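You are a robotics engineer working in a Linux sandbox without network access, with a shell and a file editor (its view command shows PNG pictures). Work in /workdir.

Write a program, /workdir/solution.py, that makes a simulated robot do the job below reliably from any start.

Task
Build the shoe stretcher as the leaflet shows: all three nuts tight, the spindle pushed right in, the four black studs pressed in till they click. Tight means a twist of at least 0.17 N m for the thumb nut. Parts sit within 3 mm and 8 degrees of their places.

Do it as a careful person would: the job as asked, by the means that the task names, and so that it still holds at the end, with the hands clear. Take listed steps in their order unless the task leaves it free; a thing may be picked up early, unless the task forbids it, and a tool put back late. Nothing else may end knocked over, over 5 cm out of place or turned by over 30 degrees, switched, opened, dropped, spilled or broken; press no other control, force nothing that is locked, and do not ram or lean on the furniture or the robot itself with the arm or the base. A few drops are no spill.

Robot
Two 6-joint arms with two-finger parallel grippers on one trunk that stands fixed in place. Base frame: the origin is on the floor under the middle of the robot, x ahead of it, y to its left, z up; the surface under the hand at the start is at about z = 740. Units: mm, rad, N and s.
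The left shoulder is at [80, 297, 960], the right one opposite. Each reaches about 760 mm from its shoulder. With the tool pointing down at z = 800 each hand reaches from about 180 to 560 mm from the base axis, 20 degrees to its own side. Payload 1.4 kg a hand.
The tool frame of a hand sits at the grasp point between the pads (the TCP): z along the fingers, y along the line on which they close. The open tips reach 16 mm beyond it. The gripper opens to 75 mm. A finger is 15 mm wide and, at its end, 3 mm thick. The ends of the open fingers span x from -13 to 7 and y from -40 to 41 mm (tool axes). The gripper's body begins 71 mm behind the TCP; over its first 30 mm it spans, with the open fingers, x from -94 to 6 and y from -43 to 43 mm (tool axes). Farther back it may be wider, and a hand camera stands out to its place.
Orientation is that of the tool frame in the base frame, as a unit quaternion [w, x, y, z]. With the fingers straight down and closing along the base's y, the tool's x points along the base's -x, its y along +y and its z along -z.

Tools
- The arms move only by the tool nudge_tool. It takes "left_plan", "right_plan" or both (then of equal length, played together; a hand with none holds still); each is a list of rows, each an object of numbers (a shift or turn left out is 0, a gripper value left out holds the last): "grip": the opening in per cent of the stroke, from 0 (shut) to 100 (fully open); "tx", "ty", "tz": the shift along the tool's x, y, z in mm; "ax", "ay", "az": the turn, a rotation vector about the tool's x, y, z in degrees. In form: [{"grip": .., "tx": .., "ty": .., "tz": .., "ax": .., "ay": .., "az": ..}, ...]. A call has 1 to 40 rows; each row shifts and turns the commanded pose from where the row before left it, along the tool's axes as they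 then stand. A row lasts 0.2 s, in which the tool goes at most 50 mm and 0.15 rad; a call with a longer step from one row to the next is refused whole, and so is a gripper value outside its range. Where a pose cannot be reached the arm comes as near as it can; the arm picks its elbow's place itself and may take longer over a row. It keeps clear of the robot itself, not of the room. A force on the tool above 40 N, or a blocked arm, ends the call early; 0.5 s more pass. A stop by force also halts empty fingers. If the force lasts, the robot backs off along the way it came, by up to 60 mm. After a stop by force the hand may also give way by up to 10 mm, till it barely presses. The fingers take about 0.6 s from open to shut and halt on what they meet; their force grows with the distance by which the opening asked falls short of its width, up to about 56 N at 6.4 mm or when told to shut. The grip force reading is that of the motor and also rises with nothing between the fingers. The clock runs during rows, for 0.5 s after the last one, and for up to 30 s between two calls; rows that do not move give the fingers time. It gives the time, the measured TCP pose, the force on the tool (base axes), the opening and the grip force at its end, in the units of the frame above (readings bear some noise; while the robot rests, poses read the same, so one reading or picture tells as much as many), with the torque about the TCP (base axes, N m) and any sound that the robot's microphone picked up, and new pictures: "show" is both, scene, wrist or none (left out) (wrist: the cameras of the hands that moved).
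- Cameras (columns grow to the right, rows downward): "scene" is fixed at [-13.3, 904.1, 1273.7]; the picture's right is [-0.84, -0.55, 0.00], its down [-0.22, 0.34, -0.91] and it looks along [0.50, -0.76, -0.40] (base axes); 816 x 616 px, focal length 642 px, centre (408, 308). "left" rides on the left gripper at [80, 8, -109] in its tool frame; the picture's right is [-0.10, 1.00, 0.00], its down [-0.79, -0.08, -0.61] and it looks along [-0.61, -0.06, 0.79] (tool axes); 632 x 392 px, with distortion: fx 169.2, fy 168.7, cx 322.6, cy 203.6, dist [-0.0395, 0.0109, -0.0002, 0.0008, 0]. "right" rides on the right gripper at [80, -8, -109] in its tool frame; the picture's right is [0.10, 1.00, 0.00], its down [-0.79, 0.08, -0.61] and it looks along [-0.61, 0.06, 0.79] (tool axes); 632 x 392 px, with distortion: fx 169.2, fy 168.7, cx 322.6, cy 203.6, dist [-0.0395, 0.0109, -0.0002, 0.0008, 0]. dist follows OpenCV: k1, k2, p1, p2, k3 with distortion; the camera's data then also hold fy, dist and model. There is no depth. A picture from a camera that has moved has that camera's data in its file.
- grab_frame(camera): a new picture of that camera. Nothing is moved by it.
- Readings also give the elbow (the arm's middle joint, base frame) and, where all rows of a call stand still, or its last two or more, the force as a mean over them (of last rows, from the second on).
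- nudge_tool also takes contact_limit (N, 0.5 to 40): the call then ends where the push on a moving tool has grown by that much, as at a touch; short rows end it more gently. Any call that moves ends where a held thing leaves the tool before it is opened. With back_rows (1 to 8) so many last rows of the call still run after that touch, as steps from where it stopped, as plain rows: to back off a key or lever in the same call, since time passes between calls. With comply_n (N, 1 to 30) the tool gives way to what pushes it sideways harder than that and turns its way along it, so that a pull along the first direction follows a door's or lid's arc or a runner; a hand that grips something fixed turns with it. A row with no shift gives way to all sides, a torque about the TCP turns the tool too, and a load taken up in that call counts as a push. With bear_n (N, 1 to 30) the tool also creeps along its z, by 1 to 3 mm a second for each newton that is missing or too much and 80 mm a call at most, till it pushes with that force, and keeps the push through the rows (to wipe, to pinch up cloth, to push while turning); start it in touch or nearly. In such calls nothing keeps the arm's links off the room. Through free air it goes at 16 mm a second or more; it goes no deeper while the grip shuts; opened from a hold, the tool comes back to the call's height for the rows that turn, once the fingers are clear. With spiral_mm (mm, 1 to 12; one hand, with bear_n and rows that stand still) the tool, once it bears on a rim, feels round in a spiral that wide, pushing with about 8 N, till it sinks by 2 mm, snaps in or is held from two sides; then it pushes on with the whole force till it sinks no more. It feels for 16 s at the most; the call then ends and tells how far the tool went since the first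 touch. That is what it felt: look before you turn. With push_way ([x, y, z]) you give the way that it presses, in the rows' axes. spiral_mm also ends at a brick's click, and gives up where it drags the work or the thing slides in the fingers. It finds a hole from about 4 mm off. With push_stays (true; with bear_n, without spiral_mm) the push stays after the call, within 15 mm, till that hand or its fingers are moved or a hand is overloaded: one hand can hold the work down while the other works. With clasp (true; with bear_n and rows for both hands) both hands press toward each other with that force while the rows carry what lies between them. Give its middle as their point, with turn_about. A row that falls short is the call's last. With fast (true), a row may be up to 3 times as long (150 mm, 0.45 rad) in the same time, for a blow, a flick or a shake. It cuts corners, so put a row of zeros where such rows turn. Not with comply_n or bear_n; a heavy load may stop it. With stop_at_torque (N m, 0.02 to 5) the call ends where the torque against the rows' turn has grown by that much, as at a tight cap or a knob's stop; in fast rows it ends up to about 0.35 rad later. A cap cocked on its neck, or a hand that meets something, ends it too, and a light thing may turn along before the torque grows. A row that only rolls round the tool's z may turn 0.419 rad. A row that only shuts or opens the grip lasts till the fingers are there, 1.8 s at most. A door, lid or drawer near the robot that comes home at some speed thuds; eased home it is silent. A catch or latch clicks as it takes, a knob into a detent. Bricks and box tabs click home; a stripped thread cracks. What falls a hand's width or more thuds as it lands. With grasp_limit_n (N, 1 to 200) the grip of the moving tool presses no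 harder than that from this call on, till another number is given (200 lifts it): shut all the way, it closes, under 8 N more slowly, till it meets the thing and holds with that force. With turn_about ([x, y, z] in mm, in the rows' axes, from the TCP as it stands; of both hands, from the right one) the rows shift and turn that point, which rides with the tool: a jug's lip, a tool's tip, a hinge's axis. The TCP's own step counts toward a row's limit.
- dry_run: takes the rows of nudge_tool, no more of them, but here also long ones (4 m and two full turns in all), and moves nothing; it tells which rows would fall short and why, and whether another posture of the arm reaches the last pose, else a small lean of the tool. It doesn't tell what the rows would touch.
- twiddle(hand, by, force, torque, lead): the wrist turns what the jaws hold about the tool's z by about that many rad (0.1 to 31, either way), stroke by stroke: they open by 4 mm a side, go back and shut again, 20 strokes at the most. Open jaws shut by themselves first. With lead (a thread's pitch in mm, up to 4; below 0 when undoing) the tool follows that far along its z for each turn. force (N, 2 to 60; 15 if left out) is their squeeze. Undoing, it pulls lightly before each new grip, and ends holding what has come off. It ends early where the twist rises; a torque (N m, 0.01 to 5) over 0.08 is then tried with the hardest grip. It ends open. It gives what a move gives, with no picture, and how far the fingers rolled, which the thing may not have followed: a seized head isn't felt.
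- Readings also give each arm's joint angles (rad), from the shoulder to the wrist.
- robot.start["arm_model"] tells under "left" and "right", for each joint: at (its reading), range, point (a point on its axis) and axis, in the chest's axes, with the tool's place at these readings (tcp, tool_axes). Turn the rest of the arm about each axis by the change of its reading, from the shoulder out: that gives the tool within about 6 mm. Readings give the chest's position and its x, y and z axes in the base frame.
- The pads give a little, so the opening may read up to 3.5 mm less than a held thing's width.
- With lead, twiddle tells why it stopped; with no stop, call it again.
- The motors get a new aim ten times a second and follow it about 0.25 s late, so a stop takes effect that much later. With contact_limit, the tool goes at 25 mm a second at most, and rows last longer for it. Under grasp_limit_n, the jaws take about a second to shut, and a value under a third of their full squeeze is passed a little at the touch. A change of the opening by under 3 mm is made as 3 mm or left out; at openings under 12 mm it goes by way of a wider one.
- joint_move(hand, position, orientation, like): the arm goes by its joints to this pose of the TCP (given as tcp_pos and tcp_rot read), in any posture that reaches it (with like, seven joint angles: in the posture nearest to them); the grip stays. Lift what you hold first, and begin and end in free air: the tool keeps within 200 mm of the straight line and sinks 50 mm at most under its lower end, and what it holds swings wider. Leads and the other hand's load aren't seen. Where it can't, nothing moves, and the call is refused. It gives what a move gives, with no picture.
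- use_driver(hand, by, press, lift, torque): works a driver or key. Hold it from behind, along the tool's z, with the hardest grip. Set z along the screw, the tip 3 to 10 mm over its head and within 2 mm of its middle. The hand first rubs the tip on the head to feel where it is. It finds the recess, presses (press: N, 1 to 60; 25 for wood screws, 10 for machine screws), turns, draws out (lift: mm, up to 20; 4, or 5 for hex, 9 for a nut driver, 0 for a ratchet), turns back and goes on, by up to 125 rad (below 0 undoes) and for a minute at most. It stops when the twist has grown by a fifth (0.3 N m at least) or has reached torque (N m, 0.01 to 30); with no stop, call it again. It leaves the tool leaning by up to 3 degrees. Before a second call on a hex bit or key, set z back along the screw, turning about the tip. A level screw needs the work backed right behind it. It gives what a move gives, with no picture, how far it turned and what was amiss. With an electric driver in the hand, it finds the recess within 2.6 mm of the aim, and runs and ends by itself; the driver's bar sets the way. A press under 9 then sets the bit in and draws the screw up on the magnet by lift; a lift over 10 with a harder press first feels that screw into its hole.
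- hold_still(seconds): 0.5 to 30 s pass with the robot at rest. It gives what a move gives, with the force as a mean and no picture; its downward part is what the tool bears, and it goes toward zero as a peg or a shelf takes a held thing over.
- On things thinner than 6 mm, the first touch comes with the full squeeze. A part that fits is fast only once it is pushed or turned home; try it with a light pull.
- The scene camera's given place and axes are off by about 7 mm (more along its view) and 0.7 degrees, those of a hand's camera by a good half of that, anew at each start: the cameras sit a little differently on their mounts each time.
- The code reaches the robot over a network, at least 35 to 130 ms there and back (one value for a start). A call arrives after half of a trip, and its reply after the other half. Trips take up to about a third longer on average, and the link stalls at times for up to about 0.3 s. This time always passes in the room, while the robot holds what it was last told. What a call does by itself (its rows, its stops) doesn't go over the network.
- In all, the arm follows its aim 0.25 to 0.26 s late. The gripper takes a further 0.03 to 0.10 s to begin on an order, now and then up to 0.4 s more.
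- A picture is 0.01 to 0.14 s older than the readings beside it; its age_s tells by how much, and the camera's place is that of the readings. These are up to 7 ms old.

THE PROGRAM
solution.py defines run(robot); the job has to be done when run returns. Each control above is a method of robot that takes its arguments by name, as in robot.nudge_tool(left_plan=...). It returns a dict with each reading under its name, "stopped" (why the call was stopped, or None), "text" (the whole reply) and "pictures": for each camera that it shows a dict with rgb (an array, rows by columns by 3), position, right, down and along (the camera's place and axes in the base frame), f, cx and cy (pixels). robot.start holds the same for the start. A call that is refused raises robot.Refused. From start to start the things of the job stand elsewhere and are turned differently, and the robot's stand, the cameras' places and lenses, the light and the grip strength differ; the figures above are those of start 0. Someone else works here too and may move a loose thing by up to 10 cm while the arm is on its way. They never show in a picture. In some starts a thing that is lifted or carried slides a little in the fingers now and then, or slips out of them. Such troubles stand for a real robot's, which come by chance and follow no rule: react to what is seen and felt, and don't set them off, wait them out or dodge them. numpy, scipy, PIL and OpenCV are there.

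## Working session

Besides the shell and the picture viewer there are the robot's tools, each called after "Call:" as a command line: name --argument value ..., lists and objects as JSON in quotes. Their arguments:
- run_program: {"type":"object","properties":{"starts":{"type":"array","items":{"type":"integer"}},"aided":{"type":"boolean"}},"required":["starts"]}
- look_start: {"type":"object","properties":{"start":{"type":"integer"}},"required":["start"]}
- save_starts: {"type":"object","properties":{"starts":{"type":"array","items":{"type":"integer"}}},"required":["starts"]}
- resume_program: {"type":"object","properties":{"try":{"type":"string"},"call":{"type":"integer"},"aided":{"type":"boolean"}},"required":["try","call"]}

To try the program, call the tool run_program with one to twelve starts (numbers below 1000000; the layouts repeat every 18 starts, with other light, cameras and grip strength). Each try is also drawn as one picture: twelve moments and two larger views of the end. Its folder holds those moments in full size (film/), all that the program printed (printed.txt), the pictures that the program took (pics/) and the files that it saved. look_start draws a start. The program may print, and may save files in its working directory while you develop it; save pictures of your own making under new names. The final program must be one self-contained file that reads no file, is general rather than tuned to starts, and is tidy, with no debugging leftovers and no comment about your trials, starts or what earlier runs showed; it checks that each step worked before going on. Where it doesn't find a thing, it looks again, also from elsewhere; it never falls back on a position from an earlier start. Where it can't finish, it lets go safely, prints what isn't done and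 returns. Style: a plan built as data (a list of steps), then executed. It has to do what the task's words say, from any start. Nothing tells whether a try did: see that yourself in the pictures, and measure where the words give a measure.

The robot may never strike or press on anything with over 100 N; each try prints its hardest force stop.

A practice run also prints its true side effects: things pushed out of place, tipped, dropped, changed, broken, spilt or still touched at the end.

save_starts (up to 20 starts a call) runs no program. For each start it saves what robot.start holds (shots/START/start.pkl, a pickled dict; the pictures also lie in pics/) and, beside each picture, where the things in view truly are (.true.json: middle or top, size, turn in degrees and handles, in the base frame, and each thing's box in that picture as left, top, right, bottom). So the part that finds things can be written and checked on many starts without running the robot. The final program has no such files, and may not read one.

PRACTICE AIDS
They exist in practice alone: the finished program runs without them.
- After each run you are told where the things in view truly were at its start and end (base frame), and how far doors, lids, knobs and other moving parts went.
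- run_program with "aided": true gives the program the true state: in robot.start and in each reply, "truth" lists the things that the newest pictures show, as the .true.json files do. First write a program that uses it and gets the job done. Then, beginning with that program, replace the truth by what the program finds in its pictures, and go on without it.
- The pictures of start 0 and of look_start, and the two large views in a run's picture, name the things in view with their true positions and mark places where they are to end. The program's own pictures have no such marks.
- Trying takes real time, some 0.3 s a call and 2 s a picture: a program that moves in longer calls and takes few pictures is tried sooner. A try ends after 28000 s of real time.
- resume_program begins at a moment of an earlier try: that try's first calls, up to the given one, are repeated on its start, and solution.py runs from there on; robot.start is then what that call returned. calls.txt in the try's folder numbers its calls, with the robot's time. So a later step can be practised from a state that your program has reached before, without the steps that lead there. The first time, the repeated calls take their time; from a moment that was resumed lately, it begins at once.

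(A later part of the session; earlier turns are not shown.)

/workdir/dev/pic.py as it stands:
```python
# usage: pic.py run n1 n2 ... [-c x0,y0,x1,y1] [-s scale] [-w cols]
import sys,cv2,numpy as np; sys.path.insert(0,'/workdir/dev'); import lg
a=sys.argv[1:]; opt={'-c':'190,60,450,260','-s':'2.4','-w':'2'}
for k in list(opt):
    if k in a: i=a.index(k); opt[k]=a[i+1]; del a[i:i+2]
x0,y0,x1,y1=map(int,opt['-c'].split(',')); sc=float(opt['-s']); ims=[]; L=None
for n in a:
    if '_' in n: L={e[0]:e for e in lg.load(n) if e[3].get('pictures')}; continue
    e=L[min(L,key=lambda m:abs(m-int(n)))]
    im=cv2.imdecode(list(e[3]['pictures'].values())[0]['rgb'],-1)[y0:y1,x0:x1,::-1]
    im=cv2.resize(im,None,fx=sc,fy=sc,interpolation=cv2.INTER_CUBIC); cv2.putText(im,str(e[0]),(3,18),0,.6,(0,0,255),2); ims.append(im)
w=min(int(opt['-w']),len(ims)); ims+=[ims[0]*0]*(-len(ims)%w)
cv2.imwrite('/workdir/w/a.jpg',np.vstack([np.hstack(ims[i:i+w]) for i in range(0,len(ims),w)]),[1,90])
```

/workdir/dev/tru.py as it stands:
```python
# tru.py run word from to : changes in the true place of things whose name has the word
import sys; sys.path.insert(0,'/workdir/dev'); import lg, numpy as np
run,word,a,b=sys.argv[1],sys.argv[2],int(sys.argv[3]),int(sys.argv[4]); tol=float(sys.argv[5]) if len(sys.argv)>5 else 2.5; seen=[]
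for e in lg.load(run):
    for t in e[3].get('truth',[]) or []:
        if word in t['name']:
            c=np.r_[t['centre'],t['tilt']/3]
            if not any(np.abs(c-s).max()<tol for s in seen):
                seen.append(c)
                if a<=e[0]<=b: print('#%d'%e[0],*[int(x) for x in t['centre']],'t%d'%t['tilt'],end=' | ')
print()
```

Call:
run_program --starts '[25,26,28,29,30,31,33,34,22,35]' --aided true

```text
start 25: the program ran to its end; ended at 258 s after 153 calls; force stops 2, the hardest at 40 N; side effects: none; picture: runs/023_start25/film.png
truly, at the start (base frame, mm): stretcher frame middle [461.0, -177.0, 766.0], turned -177.0 degrees; left toe block middle [657.0, -302.0, 758.0], turned -91.0 degrees; right toe block middle [565.0, -386.0, 758.0], turned -87.0 degrees; brass bearing middle [763.0, 200.0, 755.0], turned -20.0 degrees; wedge middle [385.0, 340.0, 760.0], turned 176.0 degrees; heel block middle [561.0, -92.0, 757.0], turned 165.0 degrees; link plate middle [496.0, 68.0, 760.0], turned 9.0 degrees; spindle middle [544.0, 156.0, 764.0], turned -81.0 degrees; pressure stud middle [376.0, -353.0, 758.0], turned -90.0 degrees; pressure stud middle [375.0, -389.0, 758.0], turned -90.0 degrees; pressure stud middle [375.0, -425.0, 758.0], turned -90.0 degrees; pressure stud middle [375.0, -461.0, 758.0], turned -90.0 degrees; thumb nut middle [538.0, -283.0, 747.0], turned -149.0 degrees; thumb nut middle [371.0, -242.0, 747.0], turned -93.0 degrees; thumb nut middle [479.0, -417.0, 747.0], turned -117.0 degrees; plug block middle [375.0, -407.0, 747.0], turned -90.0 degrees
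truly, at the end (base frame, mm): left toe block middle [414.0, -97.0, 762.0], turned -82.0 degrees; right toe block middle [371.0, -103.0, 762.0], turned -82.0 degrees; brass bearing middle [763.0, 200.0, 755.0], turned -20.0 degrees; wedge middle [391.0, -91.0, 764.0], turned -82.0 degrees; heel block middle [561.0, -92.0, 757.0], turned 165.0 degrees; link plate middle [496.0, 68.0, 760.0], turned 9.0 degrees; spindle middle [544.0, 156.0, 764.0], turned -81.0 degrees; pressure stud middle [376.0, -353.0, 758.0], turned -90.0 degrees; pressure stud middle [375.0, -389.0, 758.0], turned -90.0 degrees; pressure stud middle [375.0, -425.0, 758.0], turned -90.0 degrees; pressure stud middle [375.0, -461.0, 758.0], turned -90.0 degrees; thumb nut middle [538.0, -283.0, 747.0], turned -149.0 degrees; thumb nut middle [371.0, -242.0, 747.0], turned -93.0 degrees; thumb nut middle [479.0, -417.0, 747.0], turned -117.0 degrees; plug block middle [375.0, -407.0, 747.0], turned -90.0 degrees; red plug middle [452.0, -690.0, 747.0], turned -90.0 degrees
#124 fit the bearing : the bearing has been moved
#137 fit the bearing : there is no way to bring the bearing
#139 fit the bearing : there is no way to bring the bearing
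#141 fit the bearing : there is no way to bring the bearing
#143 fit the bearing : there is no way to bring the bearing
#145 fit the bearing : there is no way to bring the bearing
#147 fit the bearing : there is no way to bring the bearing
#149 fit the bearing : there is no way to bring the bearing
NOT DONE from fit the bearing
t 258.3 calls 153 cpu 57
rss 265 wall 553

start 26: the program ran to its end; ended at 1782 s after 852 calls; force stops 0; side effects: st stud on the floor; picture: runs/023_start26/film.png
truly, at the start (base frame, mm): stretcher frame middle [545.0, 51.0, 766.0], turned 105.0 degrees; left toe block middle [721.0, -159.0, 758.0], turned -66.0 degrees; right toe block middle [587.0, -254.0, 758.0], turned -74.0 degrees; brass bearing middle [437.0, 97.0, 755.0], turned 12.0 degrees; wedge middle [484.0, 262.0, 760.0], turned 172.0 degrees; heel block middle [422.0, -10.0, 757.0], turned 87.0 degrees; link plate middle [613.0, 263.0, 760.0], turned -25.0 degrees; spindle middle [703.0, 309.0, 764.0], turned -115.0 degrees; pressure stud middle [408.0, -144.0, 758.0], turned -77.0 degrees; pressure stud middle [416.0, -179.0, 758.0], turned -77.0 degrees; pressure stud middle [424.0, -214.0, 758.0], turned -77.0 degrees; pressure stud middle [432.0, -249.0, 758.0], turned -77.0 degrees; thumb nut middle [603.0, -128.0, 747.0], turned 72.0 degrees; thumb nut middle [450.0, -310.0, 747.0], turned -164.0 degrees; thumb nut middle [557.0, -434.0, 747.0], turned 139.0 degrees; black plug middle [412.0, -598.0, 746.0], turned -90.0 degrees
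truly, at the end (base frame, mm): stretcher frame middle [408.0, 80.0, 766.0], turned -86.0 degrees; left toe block middle [434.0, 2.0, 762.0], turned -86.0 degrees; right toe block middle [391.0, -1.0, 762.0], turned -86.0 degrees; wedge middle [412.0, 9.0, 764.0], turned -88.0 degrees; heel block middle [401.0, 172.0, 761.0], turned -86.0 degrees; link plate middle [409.0, 53.0, 777.0], turned -86.0 degrees; spindle middle [404.0, 127.0, 758.0], turned -86.0 degrees; pressure stud middle [334.0, -82.0, 8.0], turned 105.0 degrees; pressure stud middle [387.0, 7.0, 783.0], turned -71.0 degrees; pressure stud middle [437.0, 10.0, 783.0], turned 124.0 degrees; pressure stud middle [399.0, -33.0, 779.0], turned 153.0 degrees; thumb nut middle [385.0, 51.0, 786.0], turned -57.0 degrees; thumb nut middle [433.0, 54.0, 786.0], turned 64.0 degrees; thumb nut middle [415.0, 171.0, 785.0], turned -133.0 degrees; black plug middle [412.0, -598.0, 746.0], turned -90.0 degrees; red plug middle [502.0, -590.0, 747.0], turned -90.0 degrees
#574 press the rear stud into the right toe block : the stud is not on its seat
#755 press the front stud into the left toe block : a part was not where it had been seen
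WALL LIMIT at 852
rss 636 wall 3308

start 28: the program ran to its end; ended at 1044 s after 581 calls; force stops 0; side effects: none; picture: runs/023_start28/film.png
truly, at the start (base frame, mm): stretcher frame middle [500.0, 65.0, 766.0], turned 56.0 degrees; left toe block middle [578.0, -276.0, 758.0], turned -90.0 degrees; right toe block middle [510.0, -284.0, 758.0], turned -90.0 degrees; brass bearing middle [337.0, 227.0, 755.0], turned 73.0 degrees; wedge middle [331.0, 77.0, 760.0], turned 8.0 degrees; heel block middle [384.0, 377.0, 757.0], turned 3.0 degrees; link plate middle [506.0, 250.0, 760.0], turned -4.0 degrees; spindle middle [572.0, 325.0, 764.0], turned -94.0 degrees; pressure stud middle [305.0, -184.0, 758.0], turned -89.0 degrees; pressure stud middle [306.0, -220.0, 758.0], turned -89.0 degrees; pressure stud middle [306.0, -256.0, 758.0], turned -89.0 degrees; pressure stud middle [307.0, -292.0, 758.0], turned -89.0 degrees; thumb nut middle [386.0, -129.0, 747.0], turned -72.0 degrees; thumb nut middle [397.0, -325.0, 747.0], turned 113.0 degrees; thumb nut middle [511.0, -421.0, 747.0], turned -6.0 degrees; black plug middle [312.0, -598.0, 746.0], turned -90.0 degrees
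truly, at the end (base frame, mm): stretcher frame middle [397.0, 51.0, 766.0], turned -78.0 degrees; left toe block middle [434.0, -24.0, 762.0], turned -79.0 degrees; right toe block middle [392.0, -33.0, 762.0], turned -78.0 degrees; brass bearing middle [402.0, 26.0, 759.0], turned -79.0 degrees; wedge middle [411.0, -19.0, 764.0], turned -78.0 degrees; heel block middle [379.0, 141.0, 761.0], turned -78.0 degrees; link plate middle [402.0, 24.0, 777.0], turned 102.0 degrees; spindle middle [388.0, 96.0, 758.0], turned -78.0 degrees; pressure stud middle [387.0, -26.0, 783.0], turned -167.0 degrees; pressure stud middle [436.0, -15.0, 783.0], turned 147.0 degrees; pressure stud middle [404.0, -63.0, 780.0], turned 132.0 degrees; pressure stud middle [435.0, -56.0, 779.0], turned 131.0 degrees; thumb nut middle [379.0, 19.0, 786.0], turned -114.0 degrees; thumb nut middle [426.0, 29.0, 786.0], turned -132.0 degrees; thumb nut middle [393.0, 141.0, 785.0], turned -158.0 degrees; black plug middle [312.0, -598.0, 746.0], turned -90.0 degrees
ALL DONE
t 1044.0 calls 581 cpu 107
rss 665 wall 2432

start 29: the program ran to its end; ended at 1080 s after 595 calls; force stops 0; side effects: none; picture: runs/023_start29/film.png
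truly, at the start (base frame, mm): stretcher frame middle [495.0, -68.0, 766.0], turned 2.0 degrees; left toe block middle [638.0, -241.0, 758.0], turned -110.0 degrees; right toe block middle [544.0, -229.0, 758.0], turned -95.0 degrees; brass bearing middle [489.0, 132.0, 755.0], turned -95.0 degrees; wedge middle [450.0, 329.0, 760.0], turned 128.0 degrees; heel block middle [664.0, 142.0, 757.0], turned 64.0 degrees; link plate middle [592.0, 309.0, 760.0], turned -3.0 degrees; spindle middle [658.0, 385.0, 764.0], turned -93.0 degrees; pressure stud middle [343.0, -172.0, 758.0], turned -79.0 degrees; pressure stud middle [349.0, -207.0, 758.0], turned -79.0 degrees; pressure stud middle [356.0, -243.0, 758.0], turned -79.0 degrees; pressure stud middle [363.0, -278.0, 758.0], turned -79.0 degrees; thumb nut middle [433.0, -160.0, 747.0], turned -57.0 degrees; thumb nut middle [483.0, -177.0, 747.0], turned 154.0 degrees; thumb nut middle [430.0, -372.0, 747.0], turned 37.0 degrees; black plug middle [362.0, -548.0, 746.0], turned -90.0 degrees
truly, at the end (base frame, mm): stretcher frame middle [368.0, 48.0, 766.0], turned -92.0 degrees; left toe block middle [387.0, -34.0, 762.0], turned -92.0 degrees; right toe block middle [343.0, -32.0, 762.0], turned -92.0 degrees; brass bearing middle [366.0, 20.0, 759.0], turned 87.0 degrees; wedge middle [365.0, -24.0, 764.0], turned -95.0 degrees; heel block middle [372.0, 140.0, 761.0], turned -92.0 degrees; link plate middle [367.0, 21.0, 777.0], turned -92.0 degrees; spindle middle [370.0, 94.0, 758.0], turned -92.0 degrees; pressure stud middle [340.0, -23.0, 784.0], turned 136.0 degrees; pressure stud middle [391.0, -26.0, 783.0], turned 118.0 degrees; pressure stud middle [348.0, -64.0, 779.0], turned -47.0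 degrees; pressure stud middle [380.0, -65.0, 779.0], turned 133.0 degrees; thumb nut middle [343.0, 22.0, 786.0], turned 59.0 degrees; thumb nut middle [391.0, 20.0, 786.0], turned -69.0 degrees; thumb nut middle [386.0, 137.0, 785.0], turned -110.0 degrees; black plug middle [362.0, -548.0, 746.0], turned -90.0 degrees
ALL DONE
t 1080.1 calls 595 cpu 112
rss 637 wall 2381

start 30: the program ran to its end; ended at 213 s after 114 calls; force stops 0; side effects: none; picture: runs/023_start30/film.png
truly, at the start (base frame, mm): stretcher frame middle [540.0, -91.0, 766.0], turned 117.0 degrees; left toe block middle [731.0, -337.0, 758.0], turned -106.0 degrees; right toe block middle [532.0, -331.0, 758.0], turned -82.0 degrees; brass bearing middle [343.0, 121.0, 755.0], turned -103.0 degrees; wedge middle [336.0, -33.0, 760.0], turned 41.0 degrees; heel block middle [402.0, 191.0, 757.0], turned -24.0 degrees; link plate middle [577.0, 171.0, 760.0], turned -21.0 degrees; spindle middle [663.0, 223.0, 764.0], turned -111.0 degrees; pressure stud middle [344.0, -305.0, 758.0], turned -90.0 degrees; pressure stud middle [344.0, -341.0, 758.0], turned -90.0 degrees; pressure stud middle [344.0, -377.0, 758.0], turned -90.0 degrees; pressure stud middle [344.0, -413.0, 758.0], turned -90.0 degrees; thumb nut middle [466.0, -248.0, 747.0], turned 13.0 degrees; thumb nut middle [449.0, -377.0, 747.0], turned 102.0 degrees; thumb nut middle [476.0, -453.0, 747.0], turned 56.0 degrees; plug block middle [344.0, -359.0, 747.0], turned -90.0 degrees
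truly, at the end (base frame, mm): stretcher frame middle [432.0, -17.0, 766.0], turned -97.0 degrees; left toe block middle [819.0, -319.0, 758.0], turned -111.0 degrees; right toe block middle [401.0, -93.0, 762.0], turned -97.0 degrees; brass bearing middle [343.0, 121.0, 755.0], turned -103.0 degrees; wedge middle [336.0, -33.0, 760.0], turned 41.0 degrees; heel block middle [402.0, 191.0, 757.0], turned -24.0 degrees; link plate middle [577.0, 171.0, 760.0], turned -21.0 degrees; spindle middle [663.0, 223.0, 764.0], turned -111.0 degrees; pressure stud middle [344.0, -305.0, 758.0], turned -90.0 degrees; pressure stud middle [344.0, -341.0, 758.0], turned -90.0 degrees; pressure stud middle [344.0, -377.0, 758.0], turned -90.0 degrees; pressure stud middle [344.0, -413.0, 758.0], turned -90.0 degrees; thumb nut middle [466.0, -248.0, 747.0], turned 13.0 degrees; thumb nut middle [449.0, -377.0, 747.0], turned 102.0 degrees; thumb nut middle [476.0, -453.0, 747.0], turned 56.0 degrees; plug block middle [344.0, -359.0, 747.0], turned -90.0 degrees
#56 fit the left toe block : the fingers did not close properly on the left toe
#65 fit the left toe block : the fingers did not close properly on the left toe
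#74 fit the left toe block : the fingers did not close properly on the left toe
#83 fit the left toe block : the fingers did not close properly on the left toe
#92 fit the left toe block : the fingers did not close properly on the left toe
#101 fit the left toe block : the fingers did not close properly on the left toe
#108 fit the left toe block : there is no way to bring the left toe
#110 fit the left toe block : there is no way to bring the left toe
NOT DONE from fit the left toe block
t 212.9 calls 114 cpu 86
rss 268 wall 435

start 31: the program ran to its end; ended at 1116 s after 612 calls; force stops 0; side effects: none; picture: runs/023_start31/film.png
truly, at the start (base frame, mm): stretcher frame middle [379.0, -18.0, 766.0], turned -122.0 degrees; left toe block middle [636.0, -282.0, 758.0], turned -82.0 degrees; right toe block middle [542.0, -281.0, 758.0], turned -86.0 degrees; brass bearing middle [519.0, 39.0, 755.0], turned 56.0 degrees; wedge middle [691.0, 176.0, 760.0], turned 61.0 degrees; heel block middle [609.0, -132.0, 757.0], turned 64.0 degrees; link plate middle [560.0, 140.0, 760.0], turned -3.0 degrees; spindle middle [625.0, 216.0, 764.0], turned -93.0 degrees; pressure stud middle [375.0, -195.0, 758.0], turned -76.0 degrees; pressure stud middle [384.0, -230.0, 758.0], turned -76.0 degrees; pressure stud middle [392.0, -264.0, 758.0], turned -76.0 degrees; pressure stud middle [401.0, -299.0, 758.0], turned -76.0 degrees; thumb nut middle [528.0, -148.0, 747.0], turned -131.0 degrees; thumb nut middle [486.0, -315.0, 747.0], turned 19.0 degrees; thumb nut middle [455.0, -438.0, 747.0], turned 64.0 degrees; plug block middle [388.0, -247.0, 747.0], turned -76.0 degrees
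truly, at the end (base frame, mm): stretcher frame middle [369.0, 12.0, 766.0], turned -94.0 degrees; left toe block middle [385.0, -70.0, 762.0], turned -94.0 degrees; right toe block middle [342.0, -67.0, 762.0], turned -94.0 degrees; brass bearing middle [367.0, -15.0, 759.0], turned -94.0 degrees; wedge middle [363.0, -60.0, 764.0], turned -94.0 degrees; heel block middle [376.0, 104.0, 761.0], turned -95.0 degrees; link plate middle [367.0, -15.0, 777.0], turned -94.0 degrees; spindle middle [373.0, 58.0, 758.0], turned -94.0 degrees; pressure stud middle [339.0, -58.0, 783.0], turned -125.0 degrees; pressure stud middle [389.0, -62.0, 783.0], turned -139.0 degrees; pressure stud middle [345.0, -99.0, 779.0], turned 146.0 degrees; pressure stud middle [377.0, -101.0, 779.0], turned 85.0 degrees; thumb nut middle [343.0, -13.0, 786.0], turned -117.0 degrees; thumb nut middle [391.0, -17.0, 786.0], turned 0.0 degrees; thumb nut middle [389.0, 101.0, 785.0], turned -42.0 degrees; black plug middle [362.0, -648.0, 746.0], turned -90.0 degrees
ALL DONE
t 1115.8 calls 612 cpu 122
rss 643 wall 2478

start 33: the program crashed; ended at 1050 s after 582 calls; force stops 0; side effects: none; picture: runs/023_start33/film.png
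truly, at the start (base frame, mm): stretcher frame middle [243.0, -5.0, 766.0], turned 91.0 degrees; left toe block middle [560.0, -98.0, 758.0], turned -89.0 degrees; right toe block middle [453.0, -248.0, 758.0], turned -97.0 degrees; brass bearing middle [522.0, 131.0, 755.0], turned 155.0 degrees; wedge middle [363.0, 43.0, 760.0], turned -15.0 degrees; heel block middle [413.0, 120.0, 757.0], turned 177.0 degrees; link plate middle [504.0, 271.0, 760.0], turned -8.0 degrees; spindle middle [576.0, 340.0, 764.0], turned -98.0 degrees; pressure stud middle [379.0, -232.0, 758.0], turned -90.0 degrees; pressure stud middle [378.0, -268.0, 758.0], turned -90.0 degrees; pressure stud middle [378.0, -304.0, 758.0], turned -90.0 degrees; pressure stud middle [378.0, -340.0, 758.0], turned -90.0 degrees; thumb nut middle [372.0, -26.0, 747.0], turned -65.0 degrees; thumb nut middle [263.0, -194.0, 747.0], turned 120.0 degrees; thumb nut middle [310.0, -193.0, 747.0], turned -103.0 degrees; plug block middle [378.0, -286.0, 747.0], turned -90.0 degrees
truly, at the end (base frame, mm): stretcher frame middle [338.0, -33.0, 766.0], turned -59.0 degrees; left toe block middle [398.0, -91.0, 762.0], turned -59.0 degrees; right toe block middle [360.0, -113.0, 762.0], turned -59.0 degrees; wedge middle [374.0, -95.0, 764.0], turned -61.0 degrees; heel block middle [291.0, 45.0, 761.0], turned -59.0 degrees; link plate middle [351.0, -56.0, 777.0], turned 121.0 degrees; spindle middle [265.0, 86.0, 757.0], turned -57.0 degrees; pressure stud middle [379.0, -232.0, 758.0], turned -90.0 degrees; pressure stud middle [378.0, -268.0, 758.0], turned -90.0 degrees; pressure stud middle [378.0, -304.0, 758.0], turned -90.0 degrees; pressure stud middle [378.0, -340.0, 758.0], turned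 -90.0 degrees; thumb nut middle [303.0, 51.0, 785.0], turned -171.0 degrees; thumb nut middle [372.0, -44.0, 786.0], turned -84.0 degrees; thumb nut middle [331.0, -69.0, 786.0], turned -178.0 degrees; plug block middle [378.0, -286.0, 747.0], turned -90.0 degrees; leaflet middle [744.0, -53.0, 873.0], turned -101.0 degrees
#321 tighten the right nut : the fingers are not round the nut
Traceback (most recent call last):
  File "solution.py", line 2341, in run
    try: run_(robot,ck)
         ~~~~^^^^^^^^^^
  File "solution.py", line 2353, in run_
    if not carry_out(builder,*step,first=attempt): print('NOT DONE from',step[0]); break
           ~~~~~~~~~^^^^^^^^^^^^^^^^^^^^^^^^^^^^^
  File "solution.py", line 2336, in carry_out
    operation(builder,*details); return True
    ~~~~~~~~~^^^^^^^^^^^^^^^^^^
  File "solution.py", line 2142, in push_spindle
    grips[np.abs(grips.tool[:, 2, 1]) < 0.1]).first()
                                              ~~~~~^^
  File "solution.py", line 2266, in f
    r=old(s,*a,**k)
  File "solution.py", line 1350, in first
    cost, *choice = min((best(grips_on(self.thing.kind, PINCHES[self.thing.kind], *skew), (50, 30), self.onward[1])
                    ~~~^^^^^^^^^^^^^^^^^^^^^^^^^^^^^^^^^^^^^^^^^^^^^^^^^^^^^^^^^^^^^^^^^^^^^^^^^^^^^^^^^^^^^^^^^^^^
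  File "solution.py", line 1350, in <genexpr>
    cost, *choice = min((best(grips_on(self.thing.kind, PINCHES[self.thing.kind], *skew), (50, 30), self.onward[1])
                         ~~~~^^^^^^^^^^^^^^^^^^^^^^^^^^^^^^^^^^^^^^^^^^^^^^^^^^^^^^^^^^^^^^^^^^^^^^^^^^^^^^^^^^^^^^
  File "solution.py", line 1340, in best
    costs += later + grips.cost
             ~~~~~~^~~~~~~~~~~~
ValueError: operands could not be broadcast together with shapes (2,288) (10368,)

start 34: the program ran to its end; ended at 1118 s after 613 calls; force stops 0; side effects: none; picture: runs/023_start34/film.png
truly, at the start (base frame, mm): stretcher frame middle [459.0, 90.0, 766.0], turned 93.0 degrees; left toe block middle [602.0, -234.0, 758.0], turned -75.0 degrees; right toe block middle [512.0, -218.0, 758.0], turned -94.0 degrees; brass bearing middle [305.0, 73.0, 755.0], turned -159.0 degrees; wedge middle [289.0, 358.0, 760.0], turned -129.0 degrees; heel block middle [363.0, 264.0, 757.0], turned -7.0 degrees; link plate middle [525.0, 283.0, 760.0], turned 20.0 degrees; spindle middle [556.0, 379.0, 764.0], turned -70.0 degrees; pressure stud middle [294.0, -161.0, 758.0], turned -90.0 degrees; pressure stud middle [294.0, -197.0, 758.0], turned -90.0 degrees; pressure stud middle [294.0, -233.0, 758.0], turned -90.0 degrees; pressure stud middle [294.0, -269.0, 758.0], turned -90.0 degrees; thumb nut middle [348.0, -124.0, 747.0], turned -39.0 degrees; thumb nut middle [382.0, -181.0, 747.0], turned 106.0 degrees; thumb nut middle [496.0, -372.0, 747.0], turned -173.0 degrees; black plug middle [312.0, -548.0, 746.0], turned -90.0 degrees
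truly, at the end (base frame, mm): stretcher frame middle [404.0, 73.0, 766.0], turned -91.0 degrees; left toe block middle [424.0, -8.0, 762.0], turned -91.0 degrees; right toe block middle [380.0, -7.0, 762.0], turned -91.0 degrees; brass bearing middle [403.0, 46.0, 759.0], turned 89.0 degrees; wedge middle [402.0, 1.0, 764.0], turned -93.0 degrees; heel block middle [406.0, 165.0, 761.0], turned -91.0 degrees; link plate middle [403.0, 46.0, 777.0], turned 88.0 degrees; spindle middle [405.0, 119.0, 758.0], turned -91.0 degrees; pressure stud middle [377.0, 1.0, 783.0], turned -91.0 degrees; pressure stud middle [427.0, 0.0, 783.0], turned -61.0 degrees; pressure stud middle [385.0, -40.0, 778.0], turned -46.0 degrees; pressure stud middle [418.0, -40.0, 779.0], turned -47.0 degrees; thumb nut middle [379.0, 46.0, 786.0], turned -108.0 degrees; thumb nut middle [427.0, 45.0, 786.0], turned -50.0 degrees; thumb nut middle [420.0, 162.0, 785.0], turned -110.0 degrees; black plug middle [312.0, -548.0, 746.0], turned -90.0 degrees
ALL DONE
t 1118.0 calls 613 cpu 138
rss 641 wall 2521

start 22: the program crashed; ended at 887 s after 482 calls; force stops 0; side effects: none; picture: runs/023_start22/film.png
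truly, at the start (base frame, mm): stretcher frame middle [455.0, -56.0, 766.0], turned -8.0 degrees; left toe block middle [612.0, -354.0, 758.0], turned -127.0 degrees; right toe block middle [500.0, -205.0, 758.0], turned -104.0 degrees; brass bearing middle [316.0, 305.0, 755.0], turned -38.0 degrees; wedge middle [427.0, 73.0, 760.0], turned 17.0 degrees; heel block middle [419.0, 398.0, 757.0], turned 160.0 degrees; link plate middle [560.0, 147.0, 760.0], turned 9.0 degrees; spindle middle [608.0, 235.0, 764.0], turned -81.0 degrees; pressure stud middle [298.0, -223.0, 758.0], turned -95.0 degrees; pressure stud middle [295.0, -259.0, 758.0], turned -95.0 degrees; pressure stud middle [292.0, -295.0, 758.0], turned -95.0 degrees; pressure stud middle [288.0, -330.0, 758.0], turned -95.0 degrees; thumb nut middle [422.0, -211.0, 747.0], turned -46.0 degrees; thumb nut middle [366.0, -246.0, 747.0], turned 168.0 degrees; thumb nut middle [356.0, -339.0, 747.0], turned 147.0 degrees; plug block middle [293.0, -277.0, 747.0], turned -95.0 degrees
truly, at the end (base frame, mm): stretcher frame middle [312.0, -4.0, 766.0], turned -73.0 degrees; left toe block middle [356.0, -75.0, 762.0], turned -73.0 degrees; right toe block middle [315.0, -87.0, 762.0], turned -73.0 degrees; wedge middle [333.0, -73.0, 764.0], turned -73.0 degrees; heel block middle [285.0, 84.0, 761.0], turned -73.0 degrees; link plate middle [319.0, -30.0, 777.0], turned 107.0 degrees; spindle middle [270.0, 132.0, 757.0], turned -72.0 degrees; pressure stud middle [298.0, -223.0, 758.0], turned -95.0 degrees; pressure stud middle [295.0, -259.0, 758.0], turned -95.0 degrees; pressure stud middle [292.0, -295.0, 758.0], turned -95.0 degrees; pressure stud middle [288.0, -330.0, 758.0], turned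 -95.0 degrees; thumb nut middle [297.0, -37.0, 786.0], turned -105.0 degrees; thumb nut middle [343.0, -23.0, 786.0], turned 158.0 degrees; thumb nut middle [299.0, 86.0, 785.0], turned 87.0 degrees; plug block middle [293.0, -277.0, 747.0], turned -95.0 degrees; spindle board middle [564.0, 219.0, 753.0], turned -80.0 degrees
Traceback (most recent call last):
  File "solution.py", line 2341, in run
    try: run_(robot,ck)
         ~~~~^^^^^^^^^^
  File "solution.py", line 2353, in run_
    if not carry_out(builder,*step,first=attempt): print('NOT DONE from',step[0]); break
           ~~~~~~~~~^^^^^^^^^^^^^^^^^^^^^^^^^^^^^
  File "solution.py", line 2336, in carry_out
    operation(builder,*details); return True
    ~~~~~~~~~^^^^^^^^^^^^^^^^^^
  File "solution.py", line 2142, in push_spindle
    grips[np.abs(grips.tool[:, 2, 1]) < 0.1]).first()
                                              ~~~~~^^
  File "solution.py", line 2266, in f
    r=old(s,*a,**k)
  File "solution.py", line 1350, in first
    cost, *choice = min((best(grips_on(self.thing.kind, PINCHES[self.thing.kind], *skew), (50, 30), self.onward[1])
                    ~~~^^^^^^^^^^^^^^^^^^^^^^^^^^^^^^^^^^^^^^^^^^^^^^^^^^^^^^^^^^^^^^^^^^^^^^^^^^^^^^^^^^^^^^^^^^^^
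  File "solution.py", line 1350, in <genexpr>
    cost, *choice = min((best(grips_on(self.thing.kind, PINCHES[self.thing.kind], *skew), (50, 30), self.onward[1])
                         ~~~~^^^^^^^^^^^^^^^^^^^^^^^^^^^^^^^^^^^^^^^^^^^^^^^^^^^^^^^^^^^^^^^^^^^^^^^^^^^^^^^^^^^^^^
  File "solution.py", line 1340, in best
    costs += later + grips.cost
             ~~~~~~^~~~~~~~~~~~
ValueError: operands could not be broadcast together with shapes (2,288) (10368,)

start 35: the program ran to its end; ended at 1148 s after 597 calls; force stops 0; side effects: none; picture: runs/023_start35/film.png
truly, at the start (base frame, mm): stretcher frame middle [427.0, 1.0, 766.0], turned 24.0 degrees; left toe block middle [607.0, -265.0, 758.0], turned -107.0 degrees; right toe block middle [491.0, -349.0, 758.0], turned -91.0 degrees; brass bearing middle [299.0, 217.0, 755.0], turned 163.0 degrees; wedge middle [348.0, 223.0, 760.0], turned 73.0 degrees; heel block middle [275.0, 129.0, 757.0], turned 161.0 degrees; link plate middle [512.0, 160.0, 760.0], turned 11.0 degrees; spindle middle [556.0, 250.0, 764.0], turned -79.0 degrees; pressure stud middle [290.0, -169.0, 758.0], turned -82.0 degrees; pressure stud middle [295.0, -205.0, 758.0], turned -82.0 degrees; pressure stud middle [300.0, -240.0, 758.0], turned -82.0 degrees; pressure stud middle [305.0, -276.0, 758.0], turned -82.0 degrees; thumb nut middle [466.0, -201.0, 747.0], turned -96.0 degrees; thumb nut middle [361.0, -195.0, 747.0], turned 145.0 degrees; thumb nut middle [415.0, -336.0, 747.0], turned -41.0 degrees; spindle board middle [514.0, 232.0, 753.0], turned -79.0 degrees
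truly, at the end (base frame, mm): stretcher frame middle [385.0, 17.0, 766.0], turned -88.0 degrees; left toe block middle [409.0, -62.0, 762.0], turned -88.0 degrees; right toe block middle [366.0, -64.0, 762.0], turned -88.0 degrees; brass bearing middle [386.0, -10.0, 759.0], turned 90.0 degrees; heel block middle [382.0, 109.0, 761.0], turned -88.0 degrees; link plate middle [386.0, -10.0, 777.0], turned 92.0 degrees; spindle middle [383.0, 63.0, 758.0], turned -88.0 degrees; pressure stud middle [373.0, -96.0, 779.0], turned -163.0 degrees; pressure stud middle [405.0, -94.0, 779.0], turned -146.0 degrees; thumb nut middle [362.0, -11.0, 786.0], turned 124.0 degrees; thumb nut middle [396.0, 107.0, 785.0], turned 171.0 degrees; black plug middle [312.0, -648.0, 746.0], turned -90.0 degrees; red plug middle [402.0, -640.0, 747.0], turned -90.0 degrees; plug block middle [296.0, -223.0, 747.0], turned -82.0 degrees; spindle board middle [513.0, 232.0, 753.0], turned -79.0 degrees
ALL DONE
t 1148.2 calls 597 cpu 128
rss 663 wall 2642
```

```bash
cd /workdir; cat > dev/ins.sh <<'E'
# ins.sh batch from-word to-word starts...
b=$1; f=$2; t=$3; shift 3
for s in $@; do echo -n "== $s"; awk -v f="$f" -v t="$t" '$0~"=== .*"f{p=1} $0~"=== .*"t{p=0} p' /workdir/runs/${b}_start$s/trace.txt | grep -E "===|off \[|tip|SETB|SPIRAL|tapped|heard|stopped" | grep -v grasped | sed -E 's/Mz[^ ]+ //; s/ +/ /g; s/w[0-9.]+ //; s/yaw.*//; s/lag\[[^]]*\]//' | awk '/===/{printf "\n %s %s %s:", $7,$8,$NF; next} /off/{n=split($0,a,"off"); printf "%s", a[2]; next} {printf " <%s>", $0}' | sed -E 's/\[ /[/g; s/ \]/]/g; s/  +/ /g' | cut -c1-${W:-700}; echo; done
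E
chmod +x dev/ins.sh; dev/ins.sh 023 "fit the wedge" "fit the heel" 25 26 28 29 31 33 34 22 35
```

```text
== 25
 wedge 0 0: [-2.2 1.3 42.7] [2.5 -5.3 34.6] [-2. 2.7 30.4] [0.6 -0.9 25.2] [1.1 -1.1 9.4] [0.9 -0.5 8.6] <#112 tip [1.2 0.7 -0.3] F[-2. 3. 1.] > <#119 tapped wedge True>
 bearing 0 0: <#123 nudge_tool stops so far: 1, the hardest at 40 N | stopped in row 6 (left hand): the force on the tool passed its limit at 40 N (the readings are from after the stop); the commanded pose is now the measured one> <#124 SETBACK the bearing has been moved>
 bearing 1 1: <#137 SETBACK there is no way to bring the bearing>
 bearing 2 2: <#139 SETBACK there is no way to bring the bearing>
 bearing 3 3: <#141 SETBACK there is no way to bring the bearing>
 bearing 4 4: <#143 SETBACK there is no way to bring the bearing>
 bearing 5 5: <#145 SETBACK there is no way to bring the bearing>
 bearing 6 6: <#147 nudge_tool stops so far: 2, the hardest at 40 N | stopped in row 2 (left hand): the force on the tool passed its limit at 40 N (the readings are from after the stop); the commanded pose is now the measured one> <#147 SETBACK there is no way to bring the bearing>
 bearing 7 7: <#149 SETBACK there is no way to bring the bearing>

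== 26
 wedge 0 0: [0.8 -0.1 44.2] [0.4 -0.2 38.3] [0.6 1.6 31.] <#158 SPIRAL [1.7 0.5 32.3]> [0.9 -2.1 35.3] [1.4 -0.2 44.8] [2.5 -2.3 36.] [-3.7 3.4 26.3] [-1.4 -0. 23.9] [-1. 1.6 8.4] <#175 tip [0.3 0.3 0.2] F[2. -1. 5.] > <#182 tapped wedge True>
 bearing 0 0: [-0.1 -0.1 36.6] [-0.6 -1.1 30.8] <#198 nudge_tool the left tool went since the first touch: [0.0, 7.8, -20.0] | stopped in row 3 (left hand): it sank and bears again, or is held from two sides; the commanded pose is now the measured one> [-9.6 -0.7 10.4] <#199 SPIRAL [-8.1 -1. 10.6]> <#205 tip [0.5 1.6 0.5] F[-0. -0. 4.] > <#212 tapped bearing True>

== 28
 wedge 0 0: [-0.6 0.1 43.3] [0.2 0.3 38.8] [-1. 3.3 33.5] <#113 SPIRAL [0.2 2.6 34.6]> [1.1 0.5 36.3] [0.8 0. 42.9] [3.6 -2.1 35.7] [-2.6 2.8 28.1] [-0.9 -1.1 25.8] [-0.3 -0.1 10.5] [-0.3 -0.1 10.5] <#131 tip [-0.1 0.4 0.6] F[1. -2. 4.] > <#138 tapped wedge True>
 bearing 0 0: [-0.3 1.9 37.6] [-1.1 -1. 29.9] [-0.7 1.8 9.6] <#155 SPIRAL [0.1 0.8 10.5]> <#161 tip [0.9 0.9 0.8] F[1. -1. 5.] > <#168 tapped bearing True>

== 29
 wedge 0 0: [-0.3 -1.4 41.9] [3.1 -2.9 36.1] [-1.9 2.9 28.2] [-0.2 0.4 27.4] [1. 0.1 11.] [1.1 -0.1 9.9] <#133 tip [1.4 0.1 1.2] F[1. -1. 4.] > <#140 tapped wedge True>
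 bearing 0 0: [0.2 -0.2 36.1] [-2. -3.5 30.5] [0.9 2.7 20.4] [-0.2 -0.5 21.] [0.3 -1.2 12.8] <#166 tip [1.5 0.4 0.8] F[0. -1. 3.] > <#173 tapped bearing True>

== 31
 wedge 0 0: [0. 0.5 42.7] [4.3 -3.6 36.] [-2.3 2.9 29.3] [0.6 -0.1 29.5] [0.3 0.1 14.8] [0.5 0.1 10.2] <#119 tip [0.3 0.7 0.3] F[1. -1. 4.] > <#126 tapped wedge True>
 bearing 0 0: [1. -0.1 36.7] [-0.7 -3.7 31.8] [4.5 7.4 30.6] [3.6 6.1 29.9] [-4.1 3.1 30.2] [0.9 -3.5 24.8] [-0.8 -0.6 21.8] [0. 0.2 12.6] <#170 tip [1.2 1.4 0.1] F[1. -1. 3.] > <#177 tapped bearing True>

== 33
 wedge 0 0: [0.2 -1.8 42.] [3.7 -2.8 36.3] [-2.8 4.7 32.8] [-1.4 0.7 29.] [1. 1.2 17.3] [1.4 0.8 14.9] [1.4 0.5 10.7] <#155 tip [1.4 0.7 0.6] F[-0. -1. 4.] > <#162 tapped wedge True>
 bearing 0 0: [-0.3 0.2 38.3] [-0.9 -4. 30.1] [2.3 1.9 21.8] [0.3 0.1 21.1] [0.6 -0.9 12.3] <#187 tip [1. 1.1 0.6] F[0. -2. 3.] > <#194 tapped bearing True>

== 34
 wedge 0 0: [0.9 -1. 41.1] [0.8 0.6 36.4] [0. 1.3 7.6] <#123 SPIRAL [0.9 0.6 8.3]> <#129 tip [-2. -0.1 1.5] F[-0. 0. 4.] > <#136 tapped wedge True>
 bearing 0 0: [-0.8 0.4 36.2] [-0.8 -0.2 30.7] [-1.8 2.5 10.6] <#155 SPIRAL [-0.1 0.5 10.5]> <#161 tip [1.5 0.6 1.1] F[-0. -0. 3.] > <#168 tapped bearing True>

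== 22
 wedge 0 0: [0.7 -0. 43.1] [-2.1 -0.9 35.7] [-1.4 0.6 33.4] <#107 SPIRAL [-0.9 0.3 34.]> [1.1 -1.6 38.7] [0.1 -0.6 43.] [1.5 -3.6 34.4] [-2.4 2. 30.5] [-0.4 0.4 26.9] [0. 0.4 11.2] [-0.7 -0.1 8.3] <#125 tip [0.9 0.4 1.2] F[0. -0. 4.] > <#132 tapped wedge True>
 bearing 0 0: [1.4 -0.9 37.8] [-0.6 -1. 31.5] [2.4 -0.8 28.7] <#149 SPIRAL [2.1 0. 29.]> [-2.7 -4.6 33.5] [0.5 -1.2 37.7] [-1.5 -2.5 29.4] [0.7 2.7 20.9] [-1.2 -0.6 21.1] [1.1 0.7 12.5] <#166 tip [0.9 0.8 1.1] F[-1. 0. 4.] > <#173 tapped bearing True>

== 35
 wedge 0 0: [-1.2 0.7 43.2] [3.2 -5.2 35.8] [-2.5 3.5 28.9] [0.2 1.9 27.8] [1.1 0.1 11.] [0.6 0.9 10.5] <#132 tip [0.8 0.4 0.9] F[-2. 2. 2.] > <#139 tapped wedge True>
 bearing 0 0: [0.3 -0.5 36.4] [-0.6 -4.5 31.1] [1.7 -0.8 30.4] [0.9 -1.8 30.2] [-1.7 3.5 31.1] [0.8 -3.2 23.6] [-0.3 -0.2 22.5] [-0.9 -0.2 12.8] <#168 tip [2.4 0.6 0.8] F[0. -1. 4.] > <#175 tapped bearing True>
```

```bash
cd /workdir; W=420 dev/ins.sh 023 "fit the link" "tighten the right" 26 28 29 31 33 34 22 35 | grep -v '^$' | paste - - | cut -c1-330;  W=520 dev/ins.sh 023 "push the spindle" "press the rear" 26 28 29 31 33 34 22 35 | grep -v '^$'
```

```text
== 26	 link plate 0: [0.6 0.6 23.8] [0.9 0.1 11.8] <#256 tip [0.7 0.8 3.1] F[2. -3. 6.] > <#263 tapped link True>
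== 28	 link plate 0: [-0.6 -0.3 22.8] [0.3 0.7 11.4] <#210 tip [1.4 0.1 -0.2] F[-1. 0. 4.] > <#217 tapped link True>
== 29	 link plate 0: [0.4 1.1 24.] [-0.2 -0.7 9.9] <#231 tip [0.4 0.2 0.6] F[0. -0. 4.] > <#238 tapped link True>
== 31	 link plate 0: [0.3 0.7 23.7] [-0.8 -0.5 6.9] <#237 tip [0.4 1.5 -0.1] F[1. -0. 5.] > <#244 tapped link True>
== 33	 link plate 0: [-1. 1.2 23.6] [0.4 -0.2 8.8] <#236 tip [1.3 -0.6 -0.] F[-0. 2. 5.] > <#243 tapped link True>
== 34	 link plate 0: [-1.4 0.8 23.5] [0.6 0.5 10.6] <#213 tip [0.1 0.4 0.9] F[2. -1. 4.] > <#220 tapped link True>
== 22	 link plate 0: [-0.3 0.1 24.] [-0.9 -0.4 8.] <#215 tip [-0. 1.6 0.9] F[1. 0. 4.] > <#222 tapped link True>
== 35	 link plate 0: [0.1 0.6 24.5] [0. -0.1 9.4] <#217 tip [0.2 0.9 1.] F[4. -2. 3.] > <#224 tapped link True>
== 26
 spindle in 0: [-169.3 296.5 13.3] [-194.1 -0.2 0.7] [-179.6 -0.6 -2.6] [-179.6 -0.3 -2.8] [-177.2 0.6 -1.1] [-89.7 0.1 -0.8] [-55.3 -0.8 -1.1] [-54.9 -1.6 -2.] [-54.8 -1.3 -3.3] [-55. -2.3 -2.8] [-53.3 -0.9 -2.5] [-52.1 -4.2 -1.4] [-50. -1.9 -1.4] [-8.6 -1.6 -0.6] [2.4 -0.7 -0.4] 
== 28
 spindle in 0: [-190.7 220. 18.5] [-196.2 -0.3 0.8] [-173.7 -2.1 -0.5] [-89. -0.9 -0.1] [-47.3 -0.6 -0.2] [-5.7 -0.4 0.1] [2.4 -0.2 -0.7] 
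== 29
 spindle in 0: [-302. 266. 12.9] [-194.1 -0.5 -0.7] [-169. -1.3 -1.] [-87.1 -0.7 -0.1] [-48. -0.9 0.1] [-5.7 -0.9 0.1] [1.6 -0.3 -0.4] 
== 31
 spindle in 0: [-182. 226.2 15.8] [-196.3 -0.8 -0.7] [-174.2 -0.3 -1.6] [-91.3 -0.6 -1.2] [-48.6 -1.7 -0.5] [-6.1 -1.1 0.3] [2.3 -1.4 -0.3] 
== 33
 spindle in 0: [-158.7 388. 16.9] [-193.5 1.3 0.1] [-181. -0.8 -0.8] [-178.3 -3.2 -0.8] [-180.6 -0. -0.9] [-178.1 -3.9 -1.2] [-180.8 3.2 -0.6] [-174.4 -5.1 -2.7] [-92.1 -3.7 -0.7] 
== 34
 spindle in 0: [-260.5 138.8 16.6] [-196.2 -1.5 -0.5] [-180.7 -1.3 -3.] [-175.2 0.5 -1.5] [-89.4 0.1 -1.2] [-47.9 -1.2 -0.5] [-6.2 0.2 0.] [1.7 0.3 -0.2] 
== 22
 spindle in 0: [-104.3 349. 16.7] [-194.3 0.9 -0.5] [-170.9 -0. -0.5] [-95.7 -0.5 1.4] [-93.2 -0.2 2.2] 
== 35
 spindle in 0: [-181.3 172.8 15.3] [-195.2 -0.5 -0.1] [-171.5 -0.6 -0.7] [-89.1 -1.1 -0.4] [-45.4 0.1 -0.2] [-5.2 -0.7 0.3] [2.8 -0.1 -0.1] 
```

```bash
cd /workdir; W=600 dev/ins.sh 023 "press the rear" "nothing" 26 28 29 31 34 35 | grep -v '^$' | sed -E 's/nudge_tool //g'
```

```text
== 26
 rear stud 0: [0.2 1.2 14.7] [-0.3 1.1 5.2] [-0.7 0.8 5.] [1.4 0.5 2.5] [1.2 -0.5 1.5] [3.8 -1.7 -0.7] [-0.5 -0.5 3.5] [0.3 -1.3 5.8] [2.1 -2.1 3.6] [1.6 -3.2 2.7] [3.7 -4.7 0.7] [-0.8 -0.7 2.1] <#569 heard: thud> <#573 tip [-0.4 0.4 -6.5] F[-1. -0. 1.] > <#574 SETBACK the stud is not on its seat>
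 rear stud 1: [-1.8 0.5 14.7] [-0. 0.4 1.4] <#607 heard: snap> [1.9 -1.1 -2.] [-0. -1. -0.2] 
 rear stud 0: [0.3 1.6 16.5] [0.5 1.6 5.4] [-1. 0. 0.8] <#627 heard: snap> [1.3 -0.6 -2.6] [-0.2 0.4 0.6] 
 front stud 0: [-1. 1. 14.5] [0.1 0.5 1.3] <#646 heard: snap> [1.1 -0.1 -1.8] [0.8 1. 0.8] 
 front stud 0: <#755 SETBACK a part was not where it had been seen>
 front stud 1:
== 28
 rear stud 0: [0.2 1.4 15.4] [0.6 -0.1 0.3] <#514 heard: snap> [1. -0.2 -2.4] [1.3 0.5 -0.2] 
 rear stud 0: [-0.6 0.8 12.6] [-0.2 1.1 3.6] [1.8 -0.6 -2.4] <#534 heard: snap> [3. -0.2 -4.2] [0.4 -0.5 -0.8] 
 front stud 0: [0. 1.3 15.5] [0.4 0.5 0.3] [2.6 0.2 -1.4] <#554 heard: snap> [1.7 -1. -3.3] <#555 heard: pop> [-0. 0.1 1.3] 
 front stud 0: [0.1 1.6 15.4] [-0.1 0.5 0.4] [0.5 -0.2 -2.2] <#574 heard: snap> [1.7 -0.3 -3.7] [-0.6 -0.3 -0.7] 
== 29
 rear stud 0: [-0.4 1.2 14.3] [-0.3 -0.1 1.4] [1.5 -0.9 -1.3] [2.4 -1.6 -2.3] <#529 heard: snap> [4.6 -3.6 -5.] <#530 heard: pop> [-0.2 -0.9 0.9] 
 rear stud 0: [0.6 0.7 14.] [-0.1 0.1 1.3] <#548 heard: snap> [3. -0.7 -3.3] [-0.1 -0.4 -0.2] 
 front stud 0: [-0.1 0.1 13.2] [-0.5 1.8 5.5] [-1. 1.6 5.5] [-0.1 -0.4 1.7] <#569 heard: snap> [0.2 -2.4 -2.4] [0.7 -0.5 -0.] 
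 front stud 0: [-0.2 0.9 15.2] [0.5 0.5 0.8] <#588 heard: snap> [1.8 -0.2 -2.7] [-0.5 0.3 0.3] 
== 31
 rear stud 0: [-0.7 1.1 14.5] [-0.7 0.1 0.3] <#547 heard: snap> [-0.5 -0.2 -2.] [-0.4 -0.4 -0.4] 
 rear stud 0: [-0.5 0.9 14.] [-0.3 0.4 0.7] <#566 heard: snap> [0.1 0.2 -2.4] [-0.6 -0. -0.3] 
 front stud 0: [0. 1.4 13.5] [-0.1 -0.1 0.6] <#585 heard: snap> [1. -0.4 -1.9] [0.6 -0.2 0.1] 
 front stud 0: [-0.2 1.4 14.9] [-0.1 0.2 0.5] [-0.8 -0.9 -1.3] <#605 heard: snap> [-0.6 -0.9 -2.7] [1. 0.1 -0.2] 
== 34
 rear stud 0: [0. 0.2 14.5] [-0.5 0.5 2.2] <#546 heard: snap> [-0.5 -0.6 -3.] [-0.3 0.4 -0.8] 
 rear stud 0: [-0.2 0.6 14.1] [0.1 0.4 0.4] <#565 heard: snap> [-0.4 -1.4 -3.2] [0.4 0.6 -0.3] 
 front stud 0: [-0.1 0.9 13.8] [-0.5 -0.6 0.1] [0.5 -2.2 -2.7] <#585 heard: snap> [-0.8 -3.6 -4.] <#586 heard: pop> [0.5 -1.5 -0.7] <#587 heard: snap>
 front stud 0: [-1. -0.1 14.6] [0.7 0.8 0.4] [0.6 -1.4 -2.2] [0.6 -2.4 -3.9] [1.9 -4.3 -5.8] <#607 heard: snap> [0.4 -0.6 -0.5] 
== 35
 rear stud 0: [-0.8 1.3 14.8] [-0.4 0.3 0.5] <#521 heard: snap> [0.4 0.5 -2.4] [0.1 -0.9 -0.2] 
 rear stud 0: [0.5 -0.1 13.7] [-1.8 0.3 0.6] <#540 heard: snap> [0.2 0.6 -3.2] [-0.7 0.3 -0.3] 
 front stud 0: [0.2 -0. 14.5] [0. 0.1 1.2] [1.1 0.1 -1.2] <#560 heard: snap> [1.4 -0.1 -2.8] [0.9 -0.7 0.1] 
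 front stud 0: [0.6 0.9 15.1] [-0.3 0.3 0.7] [-0.3 0.5 -1.6] [0.4 0.5 -2.6] [-0.5 -0.1 -3.7] [0.1 -0.2 1.2] <#589 tip [-1. 0.5 2.7] F[2. 2. 7.] > <#591 heard: snap> <#593 tapped stud True>
```

```bash
cd /workdir; export OMP_NUM_THREADS=1 OPENBLAS_NUM_THREADS=1; sed -n '/=== .*rear stud into the right toe block 0/,/=== .*block 1/p' runs/023_start26/trace.txt | cut -c1-130 | grep -v "  F\[" ; python dev/tru.py 023_start26 stud 550 575 | cut -c1-700; python dev/pic.py 023_start26 552 560 567 572 -c 250,110,400,240 -s 3 -w 4
```

```text
=== #539 t1034 cpu108 press the rear stud into the right toe block 0
#539 plan stud [ 406. -144.  748.] y103 right [ 407. -144.  773.] z[-0.  0. -1.] yaw103 skew0 w16 o40
#543  look r rack:T0.96 stud:T0.96
#545  look r stud:T0.95
#547  grasped stud F[-1.  0.  0.] Mz0.01 w14.7 lag[ 0.3 -1.8  0.7] off [-0.2  1.   2.2]
#549  look r stud:T0.91 (dz-1 tilt1/2)
#552  look r frame:T0.71 stud:T0.88 (dz-0 tilt0/2)
#554  look r frame:T0.72 stud:T0.92 (dz-0 tilt0/2)
#561  look r frame:T0.75 stud:T0.85 (dz-1 tilt1/1)
#567  look r frame:T0.76 stud:T0.92 (dz-1 tilt0/1)
#569 nudge_tool heard: thud
#569  left stud False [-0.  0.  0.] frame [404.  79. 740.] y-87
#572  look r frame:T0.72
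#573   tip [-0.4  0.4 -6.5] F[-1. -0.  1.] Mz0.03 w0.0 lag[-0.6 -0.6 -2.6]
#574  LOST stud [385.   5. 773.] y-56
#574 SETBACK the stud is not on its seat
=== #574 t1094 cpu116 press the rear stud into the right toe block 1
#550 406 -145 779 t2 | #551 386 4 806 t2 | #553 386 5 797 t2 | #555 386 6 789 t1 | #563 383 5 789 t1 | #566 385 6 785 t1 | #569 207 4 54 t63 | #570 328 -73 9 t106 | #571 334 -82 8 t90 | 
```

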